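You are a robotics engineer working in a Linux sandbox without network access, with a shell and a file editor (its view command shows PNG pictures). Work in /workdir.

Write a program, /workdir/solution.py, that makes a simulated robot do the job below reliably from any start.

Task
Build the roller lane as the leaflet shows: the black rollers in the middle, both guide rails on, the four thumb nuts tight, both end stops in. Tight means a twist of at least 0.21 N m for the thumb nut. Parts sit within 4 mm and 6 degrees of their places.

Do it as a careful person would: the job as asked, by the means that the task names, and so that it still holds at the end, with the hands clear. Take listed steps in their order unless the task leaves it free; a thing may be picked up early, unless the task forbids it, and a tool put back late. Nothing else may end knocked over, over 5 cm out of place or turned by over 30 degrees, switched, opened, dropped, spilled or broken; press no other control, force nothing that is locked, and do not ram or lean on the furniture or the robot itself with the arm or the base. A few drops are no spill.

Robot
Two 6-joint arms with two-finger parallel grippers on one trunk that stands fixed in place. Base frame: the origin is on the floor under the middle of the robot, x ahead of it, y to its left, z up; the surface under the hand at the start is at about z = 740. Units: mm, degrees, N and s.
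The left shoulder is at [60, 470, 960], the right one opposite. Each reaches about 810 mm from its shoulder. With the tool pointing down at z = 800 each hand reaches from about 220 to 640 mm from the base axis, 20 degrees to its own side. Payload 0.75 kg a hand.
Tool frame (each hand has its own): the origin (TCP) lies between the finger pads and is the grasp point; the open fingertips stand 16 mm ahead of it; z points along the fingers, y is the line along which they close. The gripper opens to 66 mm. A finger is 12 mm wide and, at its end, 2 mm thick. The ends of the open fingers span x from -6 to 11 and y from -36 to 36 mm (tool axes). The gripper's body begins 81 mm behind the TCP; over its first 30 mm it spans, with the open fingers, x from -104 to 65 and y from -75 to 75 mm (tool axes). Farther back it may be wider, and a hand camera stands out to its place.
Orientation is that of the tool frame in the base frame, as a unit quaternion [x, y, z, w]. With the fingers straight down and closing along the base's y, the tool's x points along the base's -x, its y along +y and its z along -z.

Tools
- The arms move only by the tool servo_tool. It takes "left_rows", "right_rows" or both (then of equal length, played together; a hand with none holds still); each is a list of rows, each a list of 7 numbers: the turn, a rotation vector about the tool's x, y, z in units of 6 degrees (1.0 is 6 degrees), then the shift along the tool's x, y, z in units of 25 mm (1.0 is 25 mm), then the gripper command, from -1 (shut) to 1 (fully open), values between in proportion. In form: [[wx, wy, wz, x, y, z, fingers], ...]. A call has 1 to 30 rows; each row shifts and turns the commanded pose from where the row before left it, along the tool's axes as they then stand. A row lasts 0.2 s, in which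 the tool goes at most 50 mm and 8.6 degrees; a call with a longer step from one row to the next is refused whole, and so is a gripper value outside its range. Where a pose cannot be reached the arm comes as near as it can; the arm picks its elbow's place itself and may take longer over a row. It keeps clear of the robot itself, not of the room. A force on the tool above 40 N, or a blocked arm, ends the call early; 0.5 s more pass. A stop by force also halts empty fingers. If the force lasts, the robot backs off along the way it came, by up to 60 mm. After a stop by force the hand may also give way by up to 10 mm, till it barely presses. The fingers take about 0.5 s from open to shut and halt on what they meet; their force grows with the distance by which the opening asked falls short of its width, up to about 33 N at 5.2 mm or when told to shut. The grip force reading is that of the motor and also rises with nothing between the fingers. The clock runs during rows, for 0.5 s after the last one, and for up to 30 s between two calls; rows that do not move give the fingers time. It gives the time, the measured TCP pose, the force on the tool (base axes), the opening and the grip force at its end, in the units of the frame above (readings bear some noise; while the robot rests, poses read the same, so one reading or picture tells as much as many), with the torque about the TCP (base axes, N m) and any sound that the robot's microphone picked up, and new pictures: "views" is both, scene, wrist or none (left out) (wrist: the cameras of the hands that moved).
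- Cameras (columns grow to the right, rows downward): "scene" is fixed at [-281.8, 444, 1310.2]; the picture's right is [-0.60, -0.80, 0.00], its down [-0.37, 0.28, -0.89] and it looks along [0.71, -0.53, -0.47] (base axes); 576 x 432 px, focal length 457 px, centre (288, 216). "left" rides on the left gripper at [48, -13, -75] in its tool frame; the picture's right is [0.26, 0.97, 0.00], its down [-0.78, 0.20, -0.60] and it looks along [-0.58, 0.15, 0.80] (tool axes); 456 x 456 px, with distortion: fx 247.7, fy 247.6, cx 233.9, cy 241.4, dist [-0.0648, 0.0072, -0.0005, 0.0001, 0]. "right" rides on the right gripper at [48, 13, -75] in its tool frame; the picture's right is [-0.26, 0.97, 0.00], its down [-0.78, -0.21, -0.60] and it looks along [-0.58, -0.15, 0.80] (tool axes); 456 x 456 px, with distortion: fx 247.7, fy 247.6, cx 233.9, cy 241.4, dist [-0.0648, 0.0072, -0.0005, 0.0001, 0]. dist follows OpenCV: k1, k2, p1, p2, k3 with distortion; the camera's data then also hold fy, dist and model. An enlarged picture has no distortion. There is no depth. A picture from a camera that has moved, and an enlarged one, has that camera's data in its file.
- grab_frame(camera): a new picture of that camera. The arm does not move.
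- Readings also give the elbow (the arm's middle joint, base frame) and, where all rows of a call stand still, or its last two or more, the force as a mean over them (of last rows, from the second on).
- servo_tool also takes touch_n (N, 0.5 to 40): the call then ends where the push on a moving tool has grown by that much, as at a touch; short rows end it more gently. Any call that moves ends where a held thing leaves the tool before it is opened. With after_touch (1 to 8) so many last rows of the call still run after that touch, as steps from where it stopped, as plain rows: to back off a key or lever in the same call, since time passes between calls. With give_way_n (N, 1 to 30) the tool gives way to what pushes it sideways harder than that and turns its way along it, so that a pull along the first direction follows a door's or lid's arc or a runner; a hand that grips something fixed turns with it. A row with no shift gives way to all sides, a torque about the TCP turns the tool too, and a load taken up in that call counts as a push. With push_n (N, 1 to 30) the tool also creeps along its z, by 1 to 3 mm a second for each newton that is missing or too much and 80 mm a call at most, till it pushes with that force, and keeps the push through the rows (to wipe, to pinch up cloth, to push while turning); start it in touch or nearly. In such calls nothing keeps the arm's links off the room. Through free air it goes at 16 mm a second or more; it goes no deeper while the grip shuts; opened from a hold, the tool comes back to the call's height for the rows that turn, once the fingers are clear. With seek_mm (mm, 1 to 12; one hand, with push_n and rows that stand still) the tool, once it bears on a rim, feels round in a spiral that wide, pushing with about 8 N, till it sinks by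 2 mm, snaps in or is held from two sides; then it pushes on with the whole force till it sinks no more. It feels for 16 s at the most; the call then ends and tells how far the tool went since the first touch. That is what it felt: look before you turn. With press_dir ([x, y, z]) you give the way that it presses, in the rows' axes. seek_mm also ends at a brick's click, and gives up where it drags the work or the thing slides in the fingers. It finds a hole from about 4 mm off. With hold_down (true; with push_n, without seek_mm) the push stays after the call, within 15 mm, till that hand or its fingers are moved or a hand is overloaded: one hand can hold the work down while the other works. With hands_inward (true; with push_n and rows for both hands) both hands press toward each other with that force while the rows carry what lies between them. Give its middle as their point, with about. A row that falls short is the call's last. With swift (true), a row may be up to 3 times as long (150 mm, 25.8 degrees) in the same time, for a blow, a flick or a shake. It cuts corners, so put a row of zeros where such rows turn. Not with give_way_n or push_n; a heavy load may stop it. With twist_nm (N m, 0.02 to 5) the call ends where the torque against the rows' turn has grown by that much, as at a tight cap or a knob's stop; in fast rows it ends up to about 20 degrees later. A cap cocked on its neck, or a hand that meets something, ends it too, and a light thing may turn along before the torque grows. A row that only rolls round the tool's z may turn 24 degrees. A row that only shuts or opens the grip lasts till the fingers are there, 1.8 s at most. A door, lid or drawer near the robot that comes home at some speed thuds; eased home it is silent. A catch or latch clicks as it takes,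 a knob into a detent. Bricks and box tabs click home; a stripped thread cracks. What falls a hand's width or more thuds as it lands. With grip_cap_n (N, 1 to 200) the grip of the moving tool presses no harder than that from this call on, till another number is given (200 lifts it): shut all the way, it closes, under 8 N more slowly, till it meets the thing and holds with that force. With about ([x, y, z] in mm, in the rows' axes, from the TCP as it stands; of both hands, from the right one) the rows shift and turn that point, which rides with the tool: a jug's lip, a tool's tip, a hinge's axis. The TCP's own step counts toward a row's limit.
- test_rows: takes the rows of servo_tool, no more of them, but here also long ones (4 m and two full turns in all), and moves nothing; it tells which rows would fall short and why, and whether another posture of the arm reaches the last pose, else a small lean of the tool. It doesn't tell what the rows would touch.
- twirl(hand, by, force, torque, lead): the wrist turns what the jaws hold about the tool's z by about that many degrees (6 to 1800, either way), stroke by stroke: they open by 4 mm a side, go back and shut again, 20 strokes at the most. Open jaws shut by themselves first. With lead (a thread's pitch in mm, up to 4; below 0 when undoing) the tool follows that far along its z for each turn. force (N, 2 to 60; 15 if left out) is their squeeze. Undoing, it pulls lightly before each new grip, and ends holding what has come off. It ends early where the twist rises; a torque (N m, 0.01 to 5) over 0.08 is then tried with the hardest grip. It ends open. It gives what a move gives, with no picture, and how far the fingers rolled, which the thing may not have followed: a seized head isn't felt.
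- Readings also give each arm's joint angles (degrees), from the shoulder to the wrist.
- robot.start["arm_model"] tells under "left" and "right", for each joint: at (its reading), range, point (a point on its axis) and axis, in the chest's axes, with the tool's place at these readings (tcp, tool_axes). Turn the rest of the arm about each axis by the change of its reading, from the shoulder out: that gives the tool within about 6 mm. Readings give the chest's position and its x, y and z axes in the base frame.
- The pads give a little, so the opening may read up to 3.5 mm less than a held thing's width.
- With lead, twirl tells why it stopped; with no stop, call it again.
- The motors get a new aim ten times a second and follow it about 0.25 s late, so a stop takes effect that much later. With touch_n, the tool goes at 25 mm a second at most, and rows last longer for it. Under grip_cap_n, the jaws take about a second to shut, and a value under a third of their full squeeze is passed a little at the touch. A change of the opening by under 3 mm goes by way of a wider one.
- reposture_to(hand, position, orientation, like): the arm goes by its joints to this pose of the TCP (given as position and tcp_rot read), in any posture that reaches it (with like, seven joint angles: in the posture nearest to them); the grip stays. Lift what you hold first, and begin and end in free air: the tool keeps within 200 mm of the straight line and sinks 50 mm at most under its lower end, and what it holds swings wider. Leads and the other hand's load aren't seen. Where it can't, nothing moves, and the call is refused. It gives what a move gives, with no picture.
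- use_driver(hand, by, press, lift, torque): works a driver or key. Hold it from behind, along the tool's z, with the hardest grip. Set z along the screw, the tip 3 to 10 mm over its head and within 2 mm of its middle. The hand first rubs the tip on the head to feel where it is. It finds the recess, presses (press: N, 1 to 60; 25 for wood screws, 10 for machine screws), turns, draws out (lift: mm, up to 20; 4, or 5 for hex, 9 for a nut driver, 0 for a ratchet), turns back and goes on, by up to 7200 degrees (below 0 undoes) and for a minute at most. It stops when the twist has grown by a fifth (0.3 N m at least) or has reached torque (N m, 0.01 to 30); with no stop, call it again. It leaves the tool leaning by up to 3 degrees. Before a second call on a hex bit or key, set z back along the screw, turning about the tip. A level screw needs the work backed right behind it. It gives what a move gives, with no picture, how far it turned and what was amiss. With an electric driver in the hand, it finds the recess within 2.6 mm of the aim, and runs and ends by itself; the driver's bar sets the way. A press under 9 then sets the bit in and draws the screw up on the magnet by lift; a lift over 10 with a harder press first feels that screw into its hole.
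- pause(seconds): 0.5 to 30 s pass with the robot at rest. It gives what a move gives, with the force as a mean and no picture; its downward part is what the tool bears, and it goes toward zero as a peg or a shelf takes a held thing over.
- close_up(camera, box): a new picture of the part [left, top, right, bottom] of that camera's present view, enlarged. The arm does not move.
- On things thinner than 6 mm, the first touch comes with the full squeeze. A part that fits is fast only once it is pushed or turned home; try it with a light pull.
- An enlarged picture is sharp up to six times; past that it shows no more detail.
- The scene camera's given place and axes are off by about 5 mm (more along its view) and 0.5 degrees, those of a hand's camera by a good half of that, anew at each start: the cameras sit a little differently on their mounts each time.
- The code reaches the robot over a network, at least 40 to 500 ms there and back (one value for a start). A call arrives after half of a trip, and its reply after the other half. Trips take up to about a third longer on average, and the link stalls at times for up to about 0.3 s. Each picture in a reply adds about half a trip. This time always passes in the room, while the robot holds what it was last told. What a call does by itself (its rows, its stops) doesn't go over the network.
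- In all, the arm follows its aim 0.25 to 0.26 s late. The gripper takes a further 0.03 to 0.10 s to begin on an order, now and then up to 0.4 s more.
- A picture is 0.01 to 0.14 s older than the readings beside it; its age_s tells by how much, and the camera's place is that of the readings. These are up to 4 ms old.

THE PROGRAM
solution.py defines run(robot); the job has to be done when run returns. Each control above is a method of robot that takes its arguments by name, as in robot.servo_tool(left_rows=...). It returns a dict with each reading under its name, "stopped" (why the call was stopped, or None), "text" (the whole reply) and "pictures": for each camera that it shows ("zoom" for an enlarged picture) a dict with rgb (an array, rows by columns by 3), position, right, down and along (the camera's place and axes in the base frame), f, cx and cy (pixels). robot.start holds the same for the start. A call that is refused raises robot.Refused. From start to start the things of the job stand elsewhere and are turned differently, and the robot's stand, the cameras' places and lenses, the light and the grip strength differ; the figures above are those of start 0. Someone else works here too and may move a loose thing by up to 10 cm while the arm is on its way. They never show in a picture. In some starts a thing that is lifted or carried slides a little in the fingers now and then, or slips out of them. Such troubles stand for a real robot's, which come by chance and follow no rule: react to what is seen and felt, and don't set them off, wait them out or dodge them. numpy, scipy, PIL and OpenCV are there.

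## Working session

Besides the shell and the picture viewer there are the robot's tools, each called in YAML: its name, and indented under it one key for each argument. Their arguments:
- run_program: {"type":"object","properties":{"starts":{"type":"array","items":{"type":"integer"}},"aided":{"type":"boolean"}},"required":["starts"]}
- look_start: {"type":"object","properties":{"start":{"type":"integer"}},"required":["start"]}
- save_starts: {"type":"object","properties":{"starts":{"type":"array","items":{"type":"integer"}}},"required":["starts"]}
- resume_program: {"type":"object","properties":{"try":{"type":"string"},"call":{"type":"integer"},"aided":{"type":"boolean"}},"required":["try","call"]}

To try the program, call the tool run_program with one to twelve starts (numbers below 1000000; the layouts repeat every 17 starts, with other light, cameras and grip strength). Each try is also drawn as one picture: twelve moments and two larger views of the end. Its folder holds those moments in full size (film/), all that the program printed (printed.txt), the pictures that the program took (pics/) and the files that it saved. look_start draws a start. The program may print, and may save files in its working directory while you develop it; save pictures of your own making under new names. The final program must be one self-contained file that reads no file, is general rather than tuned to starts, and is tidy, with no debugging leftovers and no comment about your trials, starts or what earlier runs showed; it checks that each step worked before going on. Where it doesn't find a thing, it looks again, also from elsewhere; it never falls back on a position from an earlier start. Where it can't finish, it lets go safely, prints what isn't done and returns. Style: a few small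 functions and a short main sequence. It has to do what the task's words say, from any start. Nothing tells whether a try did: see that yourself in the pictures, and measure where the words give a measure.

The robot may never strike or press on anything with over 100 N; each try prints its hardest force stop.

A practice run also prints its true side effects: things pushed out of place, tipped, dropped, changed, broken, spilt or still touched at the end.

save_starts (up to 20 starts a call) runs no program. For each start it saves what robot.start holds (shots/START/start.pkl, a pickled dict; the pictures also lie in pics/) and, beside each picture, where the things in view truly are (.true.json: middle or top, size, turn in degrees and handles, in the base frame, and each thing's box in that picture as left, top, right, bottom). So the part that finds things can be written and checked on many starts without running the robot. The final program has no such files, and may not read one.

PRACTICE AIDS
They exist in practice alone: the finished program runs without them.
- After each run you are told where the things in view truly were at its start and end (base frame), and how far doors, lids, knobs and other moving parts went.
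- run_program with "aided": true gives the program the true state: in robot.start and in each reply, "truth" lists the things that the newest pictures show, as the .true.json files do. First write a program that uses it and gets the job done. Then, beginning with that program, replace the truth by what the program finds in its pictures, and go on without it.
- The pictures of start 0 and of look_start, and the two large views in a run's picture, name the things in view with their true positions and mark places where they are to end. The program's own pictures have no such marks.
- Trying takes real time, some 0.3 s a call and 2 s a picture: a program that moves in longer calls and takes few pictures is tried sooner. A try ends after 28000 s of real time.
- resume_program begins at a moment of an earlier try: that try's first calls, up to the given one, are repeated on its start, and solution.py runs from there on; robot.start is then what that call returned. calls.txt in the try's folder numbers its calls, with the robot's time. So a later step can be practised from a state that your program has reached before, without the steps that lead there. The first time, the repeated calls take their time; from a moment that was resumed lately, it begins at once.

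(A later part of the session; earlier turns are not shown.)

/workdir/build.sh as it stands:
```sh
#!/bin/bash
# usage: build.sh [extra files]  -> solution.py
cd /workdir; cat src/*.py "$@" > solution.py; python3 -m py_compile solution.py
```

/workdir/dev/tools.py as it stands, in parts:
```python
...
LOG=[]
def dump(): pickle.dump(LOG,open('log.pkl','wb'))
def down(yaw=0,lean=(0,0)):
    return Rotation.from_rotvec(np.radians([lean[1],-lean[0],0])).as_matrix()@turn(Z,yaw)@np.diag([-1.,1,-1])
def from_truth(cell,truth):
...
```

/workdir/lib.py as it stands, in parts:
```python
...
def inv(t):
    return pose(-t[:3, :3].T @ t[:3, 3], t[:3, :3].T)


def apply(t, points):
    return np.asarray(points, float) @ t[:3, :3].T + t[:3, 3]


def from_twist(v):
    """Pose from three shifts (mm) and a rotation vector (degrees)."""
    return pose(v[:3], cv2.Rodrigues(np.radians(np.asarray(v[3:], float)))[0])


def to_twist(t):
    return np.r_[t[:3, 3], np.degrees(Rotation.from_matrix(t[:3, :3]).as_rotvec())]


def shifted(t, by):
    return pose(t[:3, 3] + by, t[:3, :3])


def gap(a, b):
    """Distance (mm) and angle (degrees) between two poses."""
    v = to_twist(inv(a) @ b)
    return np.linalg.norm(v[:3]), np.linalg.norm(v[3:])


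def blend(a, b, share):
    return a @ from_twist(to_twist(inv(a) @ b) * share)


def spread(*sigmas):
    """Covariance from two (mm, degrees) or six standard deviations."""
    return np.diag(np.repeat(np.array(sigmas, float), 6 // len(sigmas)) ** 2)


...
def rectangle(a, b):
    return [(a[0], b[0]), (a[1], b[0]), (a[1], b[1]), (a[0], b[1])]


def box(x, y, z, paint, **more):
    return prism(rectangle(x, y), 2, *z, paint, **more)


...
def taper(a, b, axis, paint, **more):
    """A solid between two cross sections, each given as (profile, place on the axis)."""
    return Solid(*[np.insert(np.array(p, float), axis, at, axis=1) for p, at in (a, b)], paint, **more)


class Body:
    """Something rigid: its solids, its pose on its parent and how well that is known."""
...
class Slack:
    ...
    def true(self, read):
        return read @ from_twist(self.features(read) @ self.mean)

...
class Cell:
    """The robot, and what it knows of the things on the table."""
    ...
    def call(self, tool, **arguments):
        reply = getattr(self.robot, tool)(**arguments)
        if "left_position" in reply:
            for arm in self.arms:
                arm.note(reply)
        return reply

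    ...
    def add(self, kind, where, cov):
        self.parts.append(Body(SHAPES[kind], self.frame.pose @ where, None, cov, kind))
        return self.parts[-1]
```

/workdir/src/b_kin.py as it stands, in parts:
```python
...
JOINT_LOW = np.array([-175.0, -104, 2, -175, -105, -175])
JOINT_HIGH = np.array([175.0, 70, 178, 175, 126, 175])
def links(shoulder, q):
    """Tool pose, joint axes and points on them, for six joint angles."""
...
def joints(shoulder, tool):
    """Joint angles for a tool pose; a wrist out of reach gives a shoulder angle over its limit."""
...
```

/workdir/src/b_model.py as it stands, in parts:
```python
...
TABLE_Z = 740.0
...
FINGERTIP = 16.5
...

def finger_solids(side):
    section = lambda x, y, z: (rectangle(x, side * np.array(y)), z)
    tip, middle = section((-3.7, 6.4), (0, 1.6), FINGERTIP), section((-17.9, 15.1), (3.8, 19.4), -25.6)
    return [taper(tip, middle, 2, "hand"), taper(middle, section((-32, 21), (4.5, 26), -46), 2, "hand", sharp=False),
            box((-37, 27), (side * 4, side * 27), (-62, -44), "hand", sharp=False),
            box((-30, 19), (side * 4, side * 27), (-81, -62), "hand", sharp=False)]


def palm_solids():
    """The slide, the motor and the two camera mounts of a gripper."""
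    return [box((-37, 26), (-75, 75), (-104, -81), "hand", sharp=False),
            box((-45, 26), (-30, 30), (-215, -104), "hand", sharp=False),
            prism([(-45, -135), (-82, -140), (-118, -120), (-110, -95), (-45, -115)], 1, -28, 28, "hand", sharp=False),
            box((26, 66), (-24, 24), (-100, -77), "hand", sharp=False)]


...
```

```bash
cd /workdir && cat > dev/lay.py <<'E'
import json,numpy as np
np.set_printoptions(precision=0,suppress=True,linewidth=200)
for s in range(17):
    T={}
    for c in ('scene','left','right'):
        for t in json.load(open(f'/workdir/shots/{s}/pics/000_{c}.true.json'))['things']:
            T[(t['name'],tuple(t['centre']))]=t
    T=list(T.values())
    r1=min((t for t in T if 'roller' in t['name']),key=lambda t:t['centre'][0])['centre']; C=np.array([r1[0]+167,r1[1]-335,740])
    out=f"{s} C{C[:2]}"
    for t in T:
        c=np.array(t['centre'])-C
        if 'roller' in t['name'] or 'stop' in t['name']: continue
        if 'nut' in t['name']: out+=f" n{c}"+(f"t{t['tilt']}" if t.get('tilt') else '')
        elif 'rail' in t['name']: out+=f" r{c[:2]}y{t['yaw']:.0f}"
        else:
            a=np.radians(t['yaw']); u=np.array([np.cos(a),np.sin(a)]); v=np.array([-u[1],u[0]])
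            if t['size'][0]>400: out+=f"\n     {t['name']} front {c[:2]+u*t['size'][0]/2-v*t['size'][1]/2} {c[:2]-u*t['size'][0]/2-v*t['size'][1]/2}"
            elif np.linalg.norm(c[:2])<700: out+=f" [{t['name']} {c} {t['size']}]"
    print(out)
E
python3 dev/lay.py
```

```text
0 C[495. -50.] r[-231. -104.]y-90 r[-148.   40.]y-93 n[-145. -198.    9.] n[-150. -263.   15.] n[-148. -312.   15.] n[-206. -408.    9.]
1 C[595. -50.] r[-212.   10.]y-93 r[-142.  -24.]y-87 n[-211. -378.    9.] n[-194. -473.    9.] n[-222. -219.    9.] n[-141. -231.    9.]
2 C[ 545. -100.] r[-234.   13.]y-91 r[-147.  -48.]y-89 n[-227. -368.    9.] n[-141. -292.   15.] n[ -69. -408.    9.] n[-239. -239.    9.]
3 C[595. -50.] r[-220.   41.]y-88 r[-157.   10.]y-90 n[-168. -379.   10.]t3 n[-208. -437.    9.] n[-228. -343.    9.] n[-224. -179.    9.]
4 C[545. -50.] r[-221.   37.]y-86 r[-143.   40.]y-89 n[-199. -171.    9.] n[-100. -456.    9.] n[-236. -328.    9.] n[-130. -303.   15.]
5 C[ 495. -100.] r[-214.  -41.]y-86 r[-140.  -10.]y-93 n[-117. -223.    9.] n[-229. -249.    9.] n[-114. -322.   15.] n[-141. -415.    9.]
     leaflet front [ 119. -320.] [170.  97.]
6 C[495.  50.] r[-211.   42.]y97 r[-145.   25.]y-91 n[-199. -347.   10.]t3 n[-174. -198.    9.] n[-222. -273.    9.] n[-116. -437.    9.]
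7 C[495.   0.] r[-213.   40.]y-87 r[-159.   -3.]y-92 n[-147. -497.    9.] n[-222. -188.    9.] n[-222. -367.    9.] n[-225. -285.    9.]
8 C[545.   0.] r[-221.  -85.]y95 r[-158.  -27.]y-90 n[ -84. -490.    9.] n[-130. -322.   15.] n[ -56. -427.    9.] n[ -31. -203.    9.]
9 C[495. -50.] r[-216.   53.]y-87 r[-158.   40.]y-93 n[-149. -278.   16.]t4 n[-187. -194.    9.] n[-227. -316.    9.] n[-234. -260.    9.]
10 C[545.  50.] r[-224.   -9.]y-88 r[-151.   34.]y-93 n[-185. -228.    9.] n[-190. -435.    9.] n[-134. -421.    9.] n[27.  5.  9.]
11 C[495. -50.] r[-217.   15.]y-92 r[-154.    6.]y-87 n[-114. -472.    9.] n[-133. -308.   15.] n[-218. -316.    9.] n[-200. -203.    9.]
12 C[445.   0.] r[-209.    5.]y-86 r[-147.   39.]y-90 n[-164. -201.    9.] n[ 16. -27.   9.] n[ -99. -435.    9.] n[ -47. -210.    9.]
     leaflet front [ 143. -310.] [209. 105.]
13 C[595.  50.] r[-215.   40.]y-80 r[-132.   53.]y89 n[-183. -455.    9.] n[-147. -214.    9.] n[-209. -209.    9.] n[-1. 19.  9.]
14 C[445. 100.] r[-223. -104.]y-93 r[-144.   15.]y94 n[-114. -321.   15.] n[-126. -412.    9.] n[-148. -202.    9.] n[-236. -323.    9.]
     leaflet front [ 159. -112.] [239. 301.]
15 C[445.   0.] r[-224.   53.]y90 r[-167.    9.]y-92 n[-140. -208.    9.] n[ 36. -81.   9.] n[-146. -465.    9.] n[-126. -311.   15.]
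     leaflet front [161. -98.] [132. 321.]
16 C[445.   0.] r[-231.  -46.]y-90 r[-176.   10.]y-94 n[-221. -379.    9.] n[-101. -299.   15.] n[-183. -196.    9.] n[-155. -312.   15.]
     leaflet front [ 169. -210.] [133. 209.]
```

```bash
cd /workdir && python3 - <<'E'
import re
p='src/b_model.py'; s=open(p).read()
old=s[s.index('def finger_solids'):s.index('def palm_solids')]
new='''def finger_solids(side):
    section = lambda x, y, z: (rectangle(x, side * np.array(y)), z)
    tip, middle = section((-1.95, 8.15), (0, 1.6), FINGERTIP), section((-16.15, 16.85), (3.8, 19.4), -25.6)
    return [taper(tip, middle, 2, "hand"), taper(middle, section((-30, 23), (4.5, 26), -46), 2, "hand", sharp=False),
            box((-35, 29), (side * 4, side * 27), (-62, -44), "hand", sharp=False),
            box((-28, 21), (side * 4, side * 27), (-81, -62), "hand", sharp=False)]


'''
s=s.replace(old,new); open(p,'w').write(s)
E
cat > src/d_arm.py <<'E'


# ---------------------------------------------------------------- the arms

OPEN = 66.0
# Degrees by which the command of each joint must lead it to overcome its friction.
FRICTION = np.array([.11, .9, .27, .15, .2, .2])


def camera_pose(data):
    u, _, v = np.linalg.svd(np.c_[data["right"], data["down"], data["along"]])
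    return pose(data["position"], u @ v)


class Slack:
    """Learns from pictures how far a tool truly lies from where its motors read it."""

    # Joint zeros, sag, gear errors, the place of the frame, that of the fingers, and what drifts as the arm moves.
    SIGMA = np.r_[[1.0, 1.5, 2, 3, 3, 3], [.3] * 4, [.15] * 12, [15, 15, 4, .3, .3, 1.2], [.4, .3, .5, .15, .15, .15],
                  [.05, .05, .06, .12, .12, .12], [.25] * 3]
    DRIFT = slice(34, 43)

    def __init__(self, shoulder):
        self.shoulder, self.at = shoulder, None
        self.mean, self.cov = np.zeros(len(self.SIGMA)), np.diag(self.SIGMA ** 2)

    def features(self, read):
        q = joints(self.shoulder, read)
        q[1] = min(q[1], 80)
        per_joint, p, back = jacobian(self.shoulder, q), read[:3, 3], read[:3, :3].T
        _, axes, points = links(self.shoulder, q)
        sag = (axes * np.cross(p - 110 * read[:3, 2] - points, -Z)).sum(1)[1:5] / [300, 200, 100, 100]
        base = np.block([[back, back @ np.radians(np.cross(np.eye(3), p - [500, 0, TABLE_Z])).T], [0 * back, back]])
        q = np.radians(q)
        return np.hstack([per_joint, per_joint[:, 1:5] * sag, per_joint * np.sin(q), per_joint * np.cos(q),
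                          base, np.eye(6), per_joint, np.eye(6)[:, :3]])

    def moved(self, read):
        """Lets the local part of what was learnt fade with the way gone."""
        if self.at is not None:
            far, turned = gap(self.at, read)
            keep = np.ones(len(self.mean))
            keep[self.DRIFT] = np.exp(-far / 200 - turned / 50)
            self.mean = self.mean * keep
            self.cov = self.cov * np.outer(keep, keep) + np.diag((1 - keep ** 2) * self.SIGMA ** 2)
        self.at = read

    def true(self, read):
        return read @ from_twist(self.features(read) @ self.mean)

    def read(self, true, rounds=3):
        read = true
        for _ in range(rounds):
            read = true @ inv(from_twist(self.features(read) @ self.mean))
        return read

    def doubt(self, read):
        f = self.features(read)
        return f @ self.cov @ f.T + spread(.15, .05)

    def learn(self, read, seen, seen_cov):
        f, doubt = self.features(read), self.doubt(read)
        gain = self.cov @ f.T @ np.linalg.inv(doubt)
        self.mean = self.mean + gain @ (to_twist(inv(read) @ seen) - f @ self.mean)
        self.cov = self.cov - gain @ (doubt - seen_cov) @ gain.T


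class Arm:
    """One arm with its gripper and camera. Poses are true ones unless they are called read or command."""

    def __init__(self, cell, name):
        self.cell, self.name, self.side = cell, name, 1 if name == "left" else -1
        start = cell.robot.start
        self.shoulder = np.add(start["chest position"], start["arm_model"][name]["point"][1])
        self.slack = Slack(self.shoulder)
        self.tool = Body(palm_solids())
        self.fingers = [Body(finger_solids(s), parent=self.tool) for s in (-1, 1)]
        self.note(start)
        self.command, self.width, self.held = self.read, OPEN, None
        self.aim, self.way, self.bias = self.q, np.zeros(6), np.array([0, -.5, .2, 0, -.2, 0])
        self.mount = inv(self.read) @ camera_pose(start["pictures"][name])
        self.camera = Body(local=self.mount, parent=self.tool, cov=spread(2.5, 2, 3, .35, .35, .35))

    def note(self, reply):
        """Takes in the readings of a reply."""
        get = lambda key: reply[f"{self.name}_{key}"]
        self.read = pose(get("position"), Rotation.from_quat(get("tcp_rot")).as_matrix())
        self.q = np.delete(get("joint angles"), 2) * [-self.side, 1, 1, -self.side, 1, -self.side]
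        self.opening, self.force, self.torque = get("opening"), np.array(get("wrist_force")), np.array(get("ft_torque"))
        self.slack.moved(self.read)
        self.tool.local, self.tool.cov = self.slack.true(self.read), self.slack.doubt(self.read)
        for side, finger in zip((-1, 1), self.fingers):
            finger.local = pose([0, side * self.opening / 2, 0])

    @property
    def pose(self):
        return self.tool.local

    def angles(self, goal):
        return joints(self.shoulder, self.slack.read(goal))

    def rows(self, q, width):
        """The rows toward these joint angles, each joint led by as much as its friction holds it back."""
        self.way = np.where(np.abs(q - self.aim) > FRICTION / 12 + .03, np.sign(q - self.aim), self.way)
        led = (q + self.bias + self.way * FRICTION).clip(JOINT_LOW, JOINT_HIGH)
        start, command = self.command, links(self.shoulder, led)[0]
        far, turned = gap(start, command)
        n = int(max(far / 45, turned / 8)) + 1
        steps = [blend(start, command, k / n) for k in range(n + 1)]
        self.aim, self.command, self.width = q, command, width
        twists = [to_twist(inv(a) @ b) for a, b in zip(steps, steps[1:])]
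        return [np.r_[v[3:] / 6, v[:3] / 25, np.clip(width / 33 - 1, -1, 1)].tolist() for v in twists]

    def play(self, path, widths=None, **options):
        """Runs through joint angles. Tells why it was stopped, if it was."""
        widths = np.broadcast_to(self.width if widths is None else widths, len(path))
        rows = [row for q, width in zip(path, widths) for row in self.rows(q, width)]
        for k in range(0, len(rows), 30):
            reply = self.cell.call("servo_tool", **{f"{self.name}_rows": rows[k:k + 30]}, **options)
            if reply["stopped"]:
                self.command, self.aim = self.read, self.q
                return reply["stopped"]
        return None

    def set_fingers(self, width, **options):
        return self.play([self.aim] * 2, width, **options)

    def line(self, goal, step=8.0):
        """Joint angles along a straight line from where the arm aims to a pose."""
        start, end = links(self.shoulder, self.aim)[0], self.slack.read(goal)
        far, turned = gap(start, end)
        n = int(max(far / step, 3 * turned / step)) + 1
        return [joints(self.shoulder, blend(start, end, (k + 1) / n)) for k in range(n)]

    def miss(self, goal):
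        """Degrees that each joint still has to turn toward a pose."""
        weight = np.array([1, 1, 1, 3, 3, 3])
        j = jacobian(self.shoulder, self.q) * weight[:, None]
        return np.linalg.solve(j.T @ j + .1 * np.eye(6), j.T @ (to_twist(inv(self.read) @ self.slack.read(goal)) * weight))

    def settle(self, goal, within=.7, point=(0, 0, 0), weight=(1, 1, .5), tries=12):
        """Corrects the command till a point on the tool rests where it lies with the tool at the goal."""
        for _ in range(tries):
            off = np.linalg.norm((apply(self.pose, point) - apply(goal, point)) * weight)
            if off < within and gap(self.pose, goal)[1] < max(within, .8):
                return True
            miss, q = self.miss(goal), self.angles(goal)
            self.bias += .6 * np.where(miss * self.way > 0, miss, .3 * miss).clip(-.6, .6)
            self.aim = q - miss
            if self.play([q]):
                break
        return False
E
cat >> src/b_kin.py <<'E'


def jacobian(shoulder, q):
    """Twist of the tool, in its own axes, for one degree of each joint."""
    tool, axes, points = links(shoulder, q)
    back = tool[:3, :3].T
    return np.vstack([back @ np.radians(np.cross(axes, tool[:3, 3] - points)).T, back @ axes.T])


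def sweep(shoulder, a, b):
    """Joint angles along a straight line in the joints, with a soft start and end."""
    probe = [links(shoulder, a + (b - a) * s)[0] for s in np.linspace(0, 1, 9)]
    far, turned = np.max([gap(p, q) for p, q in zip(probe, probe[1:])], axis=0) * 8
    n = int(max(far / 28, turned / 6)) + 3
    shares = np.cumsum(np.minimum(np.minimum(np.arange(n) + 1, n - np.arange(n)), 3))
    return [a + (b - a) * s for s in shares / shares[-1]]
E
cat > dev/x_servo.py <<'E'
def run(robot):
    cell=Cell(robot); from_truth(cell,robot.start['truth']); C=cell.frame.position
    rng=np.random.default_rng(1)
    cell.left.play(sweep(cell.left.shoulder,cell.left.aim,cell.left.angles(pose([330,400,1000],down(0)))))
    arm=cell.right
    for a in cell.arms: print(a.q, joints(a.shoulder,a.read))
    n=0
    while n<24:
        R=down(rng.uniform(-20,100),(rng.uniform(0,45),rng.uniform(-10,45))); P=np.array([rng.uniform(350,690),rng.uniform(-300,0),rng.uniform(900,930)])
        T=pose(P,R); q=joints(arm.shoulder,T); w=np.linalg.norm(P-200*R[:,2]-arm.shoulder)
        if (q>JOINT_HIGH-3).any() or (q<JOINT_LOW+6).any() or q[4]<20 or w>597 or w<430 or P[0]>C[0]+100: continue
        n+=1
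        arm.play(sweep(arm.shoulder,arm.aim,arm.angles(shifted(T,[0,0,30])))); arm.play(arm.line(T))
        errs=[]
        for k in range(12):
            errs.append(np.r_[arm.pose[:3,3]-P,arm.miss(T),arm.bias,arm.way])
            arm.settle(T,0,tries=1)
        errs=np.array(errs); LOG.append(errs)
        print('%3.0f'%w,np.round(np.linalg.norm(errs[:,:3]*[1,1,.5],axis=1),1))
    dump()
    cell.call('servo_tool',right_rows=[[0,0,0,0,0,0,1]])
    for cam in ('scene','right'):
        r=robot.close_up(camera=cam,box=[100,100,200,200]); z=r['pictures']['zoom']; print(list(r.keys())[:6],{k:v for k,v in z.items() if k!='rgb'},z['rgb'].shape)
        z=robot.grab_frame(camera=cam)['pictures'][cam]; print({k:v for k,v in z.items() if k!='rgb'})
E
./build.sh dev/tools.py dev/x_servo.py
```

```text
(no output)
```

run_program:
  starts: [1]
  aided: true

```text
start 1: the program ran to its end; ended at 352 s after 342 calls; force stops 0; side effects: none; picture: runs/010_start1/film.png
truly, at the start (base frame, mm): short steel roller middle [428.0, 285.0, 771.0], turned -180.0 degrees; short rubber roller middle [584.0, 285.0, 771.0], turned -180.0 degrees; short rubber roller middle [662.0, 285.0, 771.0], turned -180.0 degrees; short steel roller middle [506.0, 285.0, 771.0], turned -180.0 degrees; guide rail middle [383.0, -40.0, 758.0], turned -93.0 degrees; guide rail middle [453.0, -74.0, 758.0], turned -87.0 degrees; end stop middle [602.0, -390.0, 786.0], turned 0.0 degrees; end stop middle [658.0, -390.0, 786.0], turned 0.0 degrees; thumb nut middle [384.0, -428.0, 749.0], turned 161.0 degrees; thumb nut middle [401.0, -523.0, 749.0], turned -93.0 degrees; thumb nut middle [373.0, -269.0, 749.0], turned -75.0 degrees; thumb nut middle [454.0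, -281.0, 749.0], turned -3.0 degrees
truly, at the end (base frame, mm): short steel roller middle [428.0, 285.0, 771.0], turned -180.0 degrees; short rubber roller middle [584.0, 285.0, 771.0], turned -180.0 degrees; short rubber roller middle [662.0, 285.0, 771.0], turned -180.0 degrees; short steel roller middle [506.0, 285.0, 771.0], turned -180.0 degrees; guide rail middle [383.0, -40.0, 758.0], turned -93.0 degrees; guide rail middle [453.0, -74.0, 758.0], turned -87.0 degrees; end stop middle [602.0, -390.0, 786.0], turned 0.0 degrees; end stop middle [658.0, -390.0, 786.0], turned 0.0 degrees; thumb nut middle [384.0, -428.0, 749.0], turned 161.0 degrees; thumb nut middle [401.0, -523.0, 749.0], turned -93.0 degrees; thumb nut middle [373.0, -269.0, 749.0], turned -75.0 degrees; thumb nut middle [454.0, -281.0, 749.0], turned -3.0 degrees; leaflet middle [857.0, 62.0, 873.0], turned -88.0 degrees
.4 50.4] [50.53  9.   84.23  0.05 87.25 50.41]
557 [1.8 2.3 2.  0.7 0.9 0.6 1.6 1.4 0.9 0.2 0.9 1.3]
487 [3.5 1.6 0.5 0.4 0.8 0.6 0.4 0.7 1.2 1.  0.6 0.6]
475 [2.6 1.4 1.  1.5 1.7 1.  0.4 0.8 1.8 1.1 1.  1.3]
546 [2.2 1.  1.  2.1 1.6 1.  1.3 0.6 2.  0.7 1.  0.9]
565 [4.4 2.1 1.  1.6 0.9 0.7 0.7 1.5 2.4 0.8 1.6 0.8]
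551 [3.3 1.5 2.4 1.5 1.  1.  0.5 0.8 0.8 0.9 0.6 0.6]
465 [3.2 1.2 1.3 1.2 1.1 1.7 0.9 0.5 0.6 0.6 0.6 0.8]
514 [2.1 1.  0.3 1.4 1.  1.1 1.6 1.5 0.7 1.2 2.1 0.6]
474 [4.5 2.8 1.  1.  1.2 1.1 1.1 1.3 0.6 0.7 0.6 0.7]
544 [0.9 1.3 2.5 1.3 1.  0.6 0.5 1.3 1.3 0.6 0.6 0.7]
569 [1.6 0.5 0.5 1.7 1.3 1.1 1.1 1.  0.8 1.6 1.6 1.5]
573 [3.2 1.2 2.  0.9 1.6 1.  0.9 1.4 0.9 1.3 0.2 0.8]
556 [4.1 1.2 2.  0.4 1.2 1.3 0.7 0.8 1.1 0.7 0.5 0.6]
467 [3.8 1.1 1.  0.6 1.5 0.5 1.  0.3 0.4 0.6 0.4 0.3]
533 [2.6 1.  2.  1.1 1.4 1.3 1.6 1.5 1.8 0.4 0.3 0.7]
446 [3.  1.3 2.2 1.2 0.8 0.8 0.9 1.4 1.8 0.7 1.2 0.9]
505 [3.1 1.7 0.1 0.6 1.4 1.6 1.3 0.8 1.4 0.3 0.9 0.6]
495 [3.6 1.9 1.6 1.1 0.4 0.6 0.7 0.7 0.7 1.5 0.8 1.6]
540 [1.7 0.4 1.  1.9 1.  0.7 0.7 0.6 0.5 0.8 1.1 0.9]
564 [2.3 0.9 2.1 1.1 1.5 1.7 1.4 1.1 1.7 1.7 0.3 1.6]
530 [2.  0.8 0.6 0.6 0.8 0.7 1.2 1.1 0.8 0.9 1.6 1.2]
567 [2.3 1.2 1.9 1.4 0.8 0.5 0.7 0.4 1.1 1.  1.1 1.5]
582 [2.9 0.8 1.5 0.7 1.  1.3 1.5 0.7 1.1 1.8 1.2 0.5]
459 [3.7 3.4 2.8 2.7 2.1 1.3 1.  0.7 1.5 1.5 1.2 1.3]
['stopped', 'text', '4.32 times; it has an f, cx and cy of its own', 'truth', 'pictures'] {'position': array([ 185.8,  860.3, 1096.4]), 'right': array([-0.94, -0.34,  0.  ]), 'down': array([-0.08,  0.23, -0.97]), 'along': array([ 0.33, -0.91, -0.24]), 'f': 2540.4, 'cx': 884.2, 'cy': 501.1, 'age_s': 0.104} (432, 576, 3)
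{'position': array([ 185.8,  860.3, 1096.4]), 'right': array([-0.94, -0.34,  0.  ]), 'down': array([-0.08,  0.23, -0.97]), 'along': array([ 0.33, -0.91, -0.24]), 'f': 588.1, 'cx': 288.0, 'cy': 216.0, 'age_s': 0.11}
['stopped', 'text', '4.32 times; it has an f, cx and cy of its own', 'truth', 'pictures'] {'position': array([ 443.2, -194. ,  960.5]), 'right': array([-0.05,  0.94,  0.35]), 'down': array([ 0.49, -0.28,  0.82]), 'along': array([ 0.87,  0.21, -0.45]), 'f': 1069.5, 'cx': 602.3, 'cy': 635.3, 'age_s': 0.096} (456, 456, 3)
{'position': array([ 443.2, -194. ,  960.5]), 'right': array([-0.05,  0.94,  0.35]), 'down': array([ 0.49, -0.28,  0.82]), 'along': array([ 0.87,  0.21, -0.45]), 'f': 247.7, 'cx': 233.9, 'cy': 241.4, 'fy': 247.6, 'dist': array([-0.06,  0.01, -0.  ,  0.  ,  0.  ]), 'model': 'radial', 'age_s': 0.088}
```

```bash
cd /workdir && python3 - <<'E'
import pickle,numpy as np
np.set_printoptions(precision=2,suppress=True,linewidth=190)
L=pickle.load(open('runs/010_start1/log.pkl','rb'))
for k in (3,10): print(L[k])
print('first-arrival miss',np.array([l[0,3:9] for l in L]).std(0), np.array([l[0,3:9]*l[0,15:21] for l in L]).mean(0))
print('late miss rms',np.sqrt((np.concatenate([l[4:,:9] for l in L])**2).mean(0)))
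print('bias',np.array([l[-1,9:15] for l in L]).mean(0),np.array([l[-1,9:15] for l in L]).std(0))
E
head -3 runs/010_start1/printed.txt
```

```text
[[ 1.55 -0.36  3.13  0.01 -0.06  0.74  0.62 -0.42 -1.02  0.05 -0.94  0.12 -0.72 -0.25  0.37 -1.    1.    1.    1.   -1.   -1.  ]
 [ 0.45 -0.86 -0.37  0.05 -0.08  0.15  0.27 -0.08 -0.52  0.05 -0.95  0.48 -0.36 -0.5   0.01 -1.    1.    1.    1.   -1.   -1.  ]
 [ 0.05 -0.26 -1.87 -0.02 -0.09 -0.15  0.05  0.26 -0.14  0.06 -0.96  0.57 -0.2  -0.54 -0.3   1.    1.    1.    1.   -1.   -1.  ]
 [-1.45  0.84 -2.57 -0.11 -0.04 -0.31  0.02  0.07  0.12  0.05 -0.98  0.54 -0.17 -0.5  -0.38  1.    1.   -1.    1.    1.   -1.  ]
 [-1.15  0.84 -1.67  0.06 -0.11 -0.2  -0.8  -0.17  0.66  0.03 -0.99  0.35 -0.16 -0.45 -0.36 -1.    1.   -1.    1.    1.    1.  ]
 [ 0.35 -0.76 -0.97  0.11 -0.19  0.19 -0.06 -0.21 -0.31  0.04 -1.01  0.23 -0.3  -0.48 -0.    1.   -1.   -1.   -1.   -1.    1.  ]
 [ 1.25 -0.46  0.03  0.05 -0.13  0.17 -0.1   0.16  0.04  0.11 -1.12  0.26 -0.33 -0.61 -0.06  1.   -1.    1.   -1.   -1.   -1.  ]
 [ 0.45  0.44 -0.27 -0.06 -0.01 -0.1  -0.09  0.35  0.39  0.14 -1.2   0.36 -0.39 -0.58 -0.05  1.   -1.    1.   -1.    1.   -1.  ]
 [-1.65  0.74 -1.87 -0.08 -0.08 -0.01  0.25 -0.39 -0.1   0.13 -1.2   0.35 -0.45 -0.37  0.02 -1.   -1.   -1.   -1.    1.    1.  ]
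 [-0.55  0.14 -0.67 -0.08  0.08 -0.19  0.26  0.14 -0.15  0.08 -1.25  0.34 -0.4  -0.44  0.   -1.   -1.   -1.    1.   -1.   -1.  ]
 [ 0.05  0.94  0.53 -0.05 -0.01  0.05 -0.21  0.02  0.19  0.03 -1.24  0.22 -0.25 -0.42 -0.09 -1.   -1.   -1.    1.    1.   -1.  ]
 [ 0.65 -0.16  1.23  0.07  0.01  0.11 -0.24 -0.01  0.29  0.   -1.25  0.23 -0.29 -0.41 -0.05 -1.   -1.   -1.   -1.    1.    1.  ]]
[[ 0.32 -0.54  2.89  0.04  0.35 -0.17  0.08  0.17 -0.18  0.05 -0.99  0.48 -0.56 -0.37  0.38 -1.    1.    1.    1.   -1.   -1.  ]
 [ 0.12 -0.44 -0.11  0.02  0.08 -0.19  0.07  0.2  -0.12  0.06 -0.78  0.45 -0.52 -0.34  0.27 -1.    1.   -1.    1.    1.   -1.  ]
 [ 0.22 -0.44 -0.21  0.02  0.06 -0.16  0.07  0.19 -0.12  0.06 -0.73  0.33 -0.47 -0.22  0.19 -1.    1.   -1.    1.    1.   -1.  ]
 [-0.88 -0.94 -2.21  0.04 -0.24  0.13  0.04 -0.45 -0.18  0.07 -0.7   0.24 -0.43 -0.1   0.12 -1.    1.   -1.    1.    1.   -1.  ]
 [-0.38 -0.64 -2.11  0.03 -0.26  0.17  0.05 -0.31  0.13  0.08 -0.74  0.26 -0.4  -0.18  0.02  1.   -1.    1.    1.   -1.   -1.  ]
 [-0.38  0.56 -1.81  0.02 -0.27  0.22 -0.27 -0.25  0.12  0.09 -0.9   0.36 -0.37 -0.37  0.04  1.   -1.    1.    1.   -1.    1.  ]
 [ 0.12  0.76 -1.51  0.02 -0.2   0.09 -0.27  0.05  0.13  0.1  -1.06  0.49 -0.42 -0.52  0.11  1.   -1.    1.   -1.   -1.    1.  ]
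 [ 0.42 -0.54 -1.41  0.02 -0.19  0.1   0.13 -0.01  0.19  0.12 -1.18  0.54 -0.59 -0.51  0.19  1.   -1.    1.   -1.    1.    1.  ]
 [-0.28  0.26 -1.51 -0.08 -0.13 -0.02  0.17 -0.01 -0.57  0.13 -1.3   0.6  -0.56 -0.51  0.3   1.   -1.    1.    1.    1.    1.  ]
 [-1.08  0.46 -2.21 -0.07 -0.02 -0.34 -0.02  0.14 -0.02  0.11 -1.37  0.6  -0.46 -0.52  0.2  -1.   -1.    1.    1.    1.   -1.  ]
 [-0.98  0.26  2.59 -0.03  0.21  0.13 -0.1  -0.44  0.04  0.07 -1.39  0.54 -0.47 -0.43  0.19 -1.   -1.   -1.    1.    1.   -1.  ]
 [ 0.32  0.76  2.39 -0.04  0.18  0.07 -0.06  0.06  0.1   0.06 -1.35  0.56 -0.48 -0.51  0.19 -1.    1.    1.   -1.   -1.   -1.  ]]
first-arrival miss [0.1  0.31 0.34 0.34 0.28 0.41] [-0.03  0.36  0.13  0.09 -0.05 -0.02]
late miss rms [0.67 0.61 1.22 0.06 0.1  0.17 0.24 0.22 0.28]
bias [ 0.05 -1.04  0.42 -0.31 -0.43  0.12] [0.05 0.26 0.3  0.28 0.2  0.26]
[-14.2 -14.3 116.8  -0.7  76.8 -13.7] [-14.3  -14.45 116.93  -0.66  76.77 -13.81]
[50.5  9.2 84.   0.1 87.4 50.4] [50.53  9.   84.23  0.05 87.25 50.41]
557 [1.8 2.3 2.  0.7 0.9 0.6 1.6 1.4 0.9 0.2 0.9 1.3]
```

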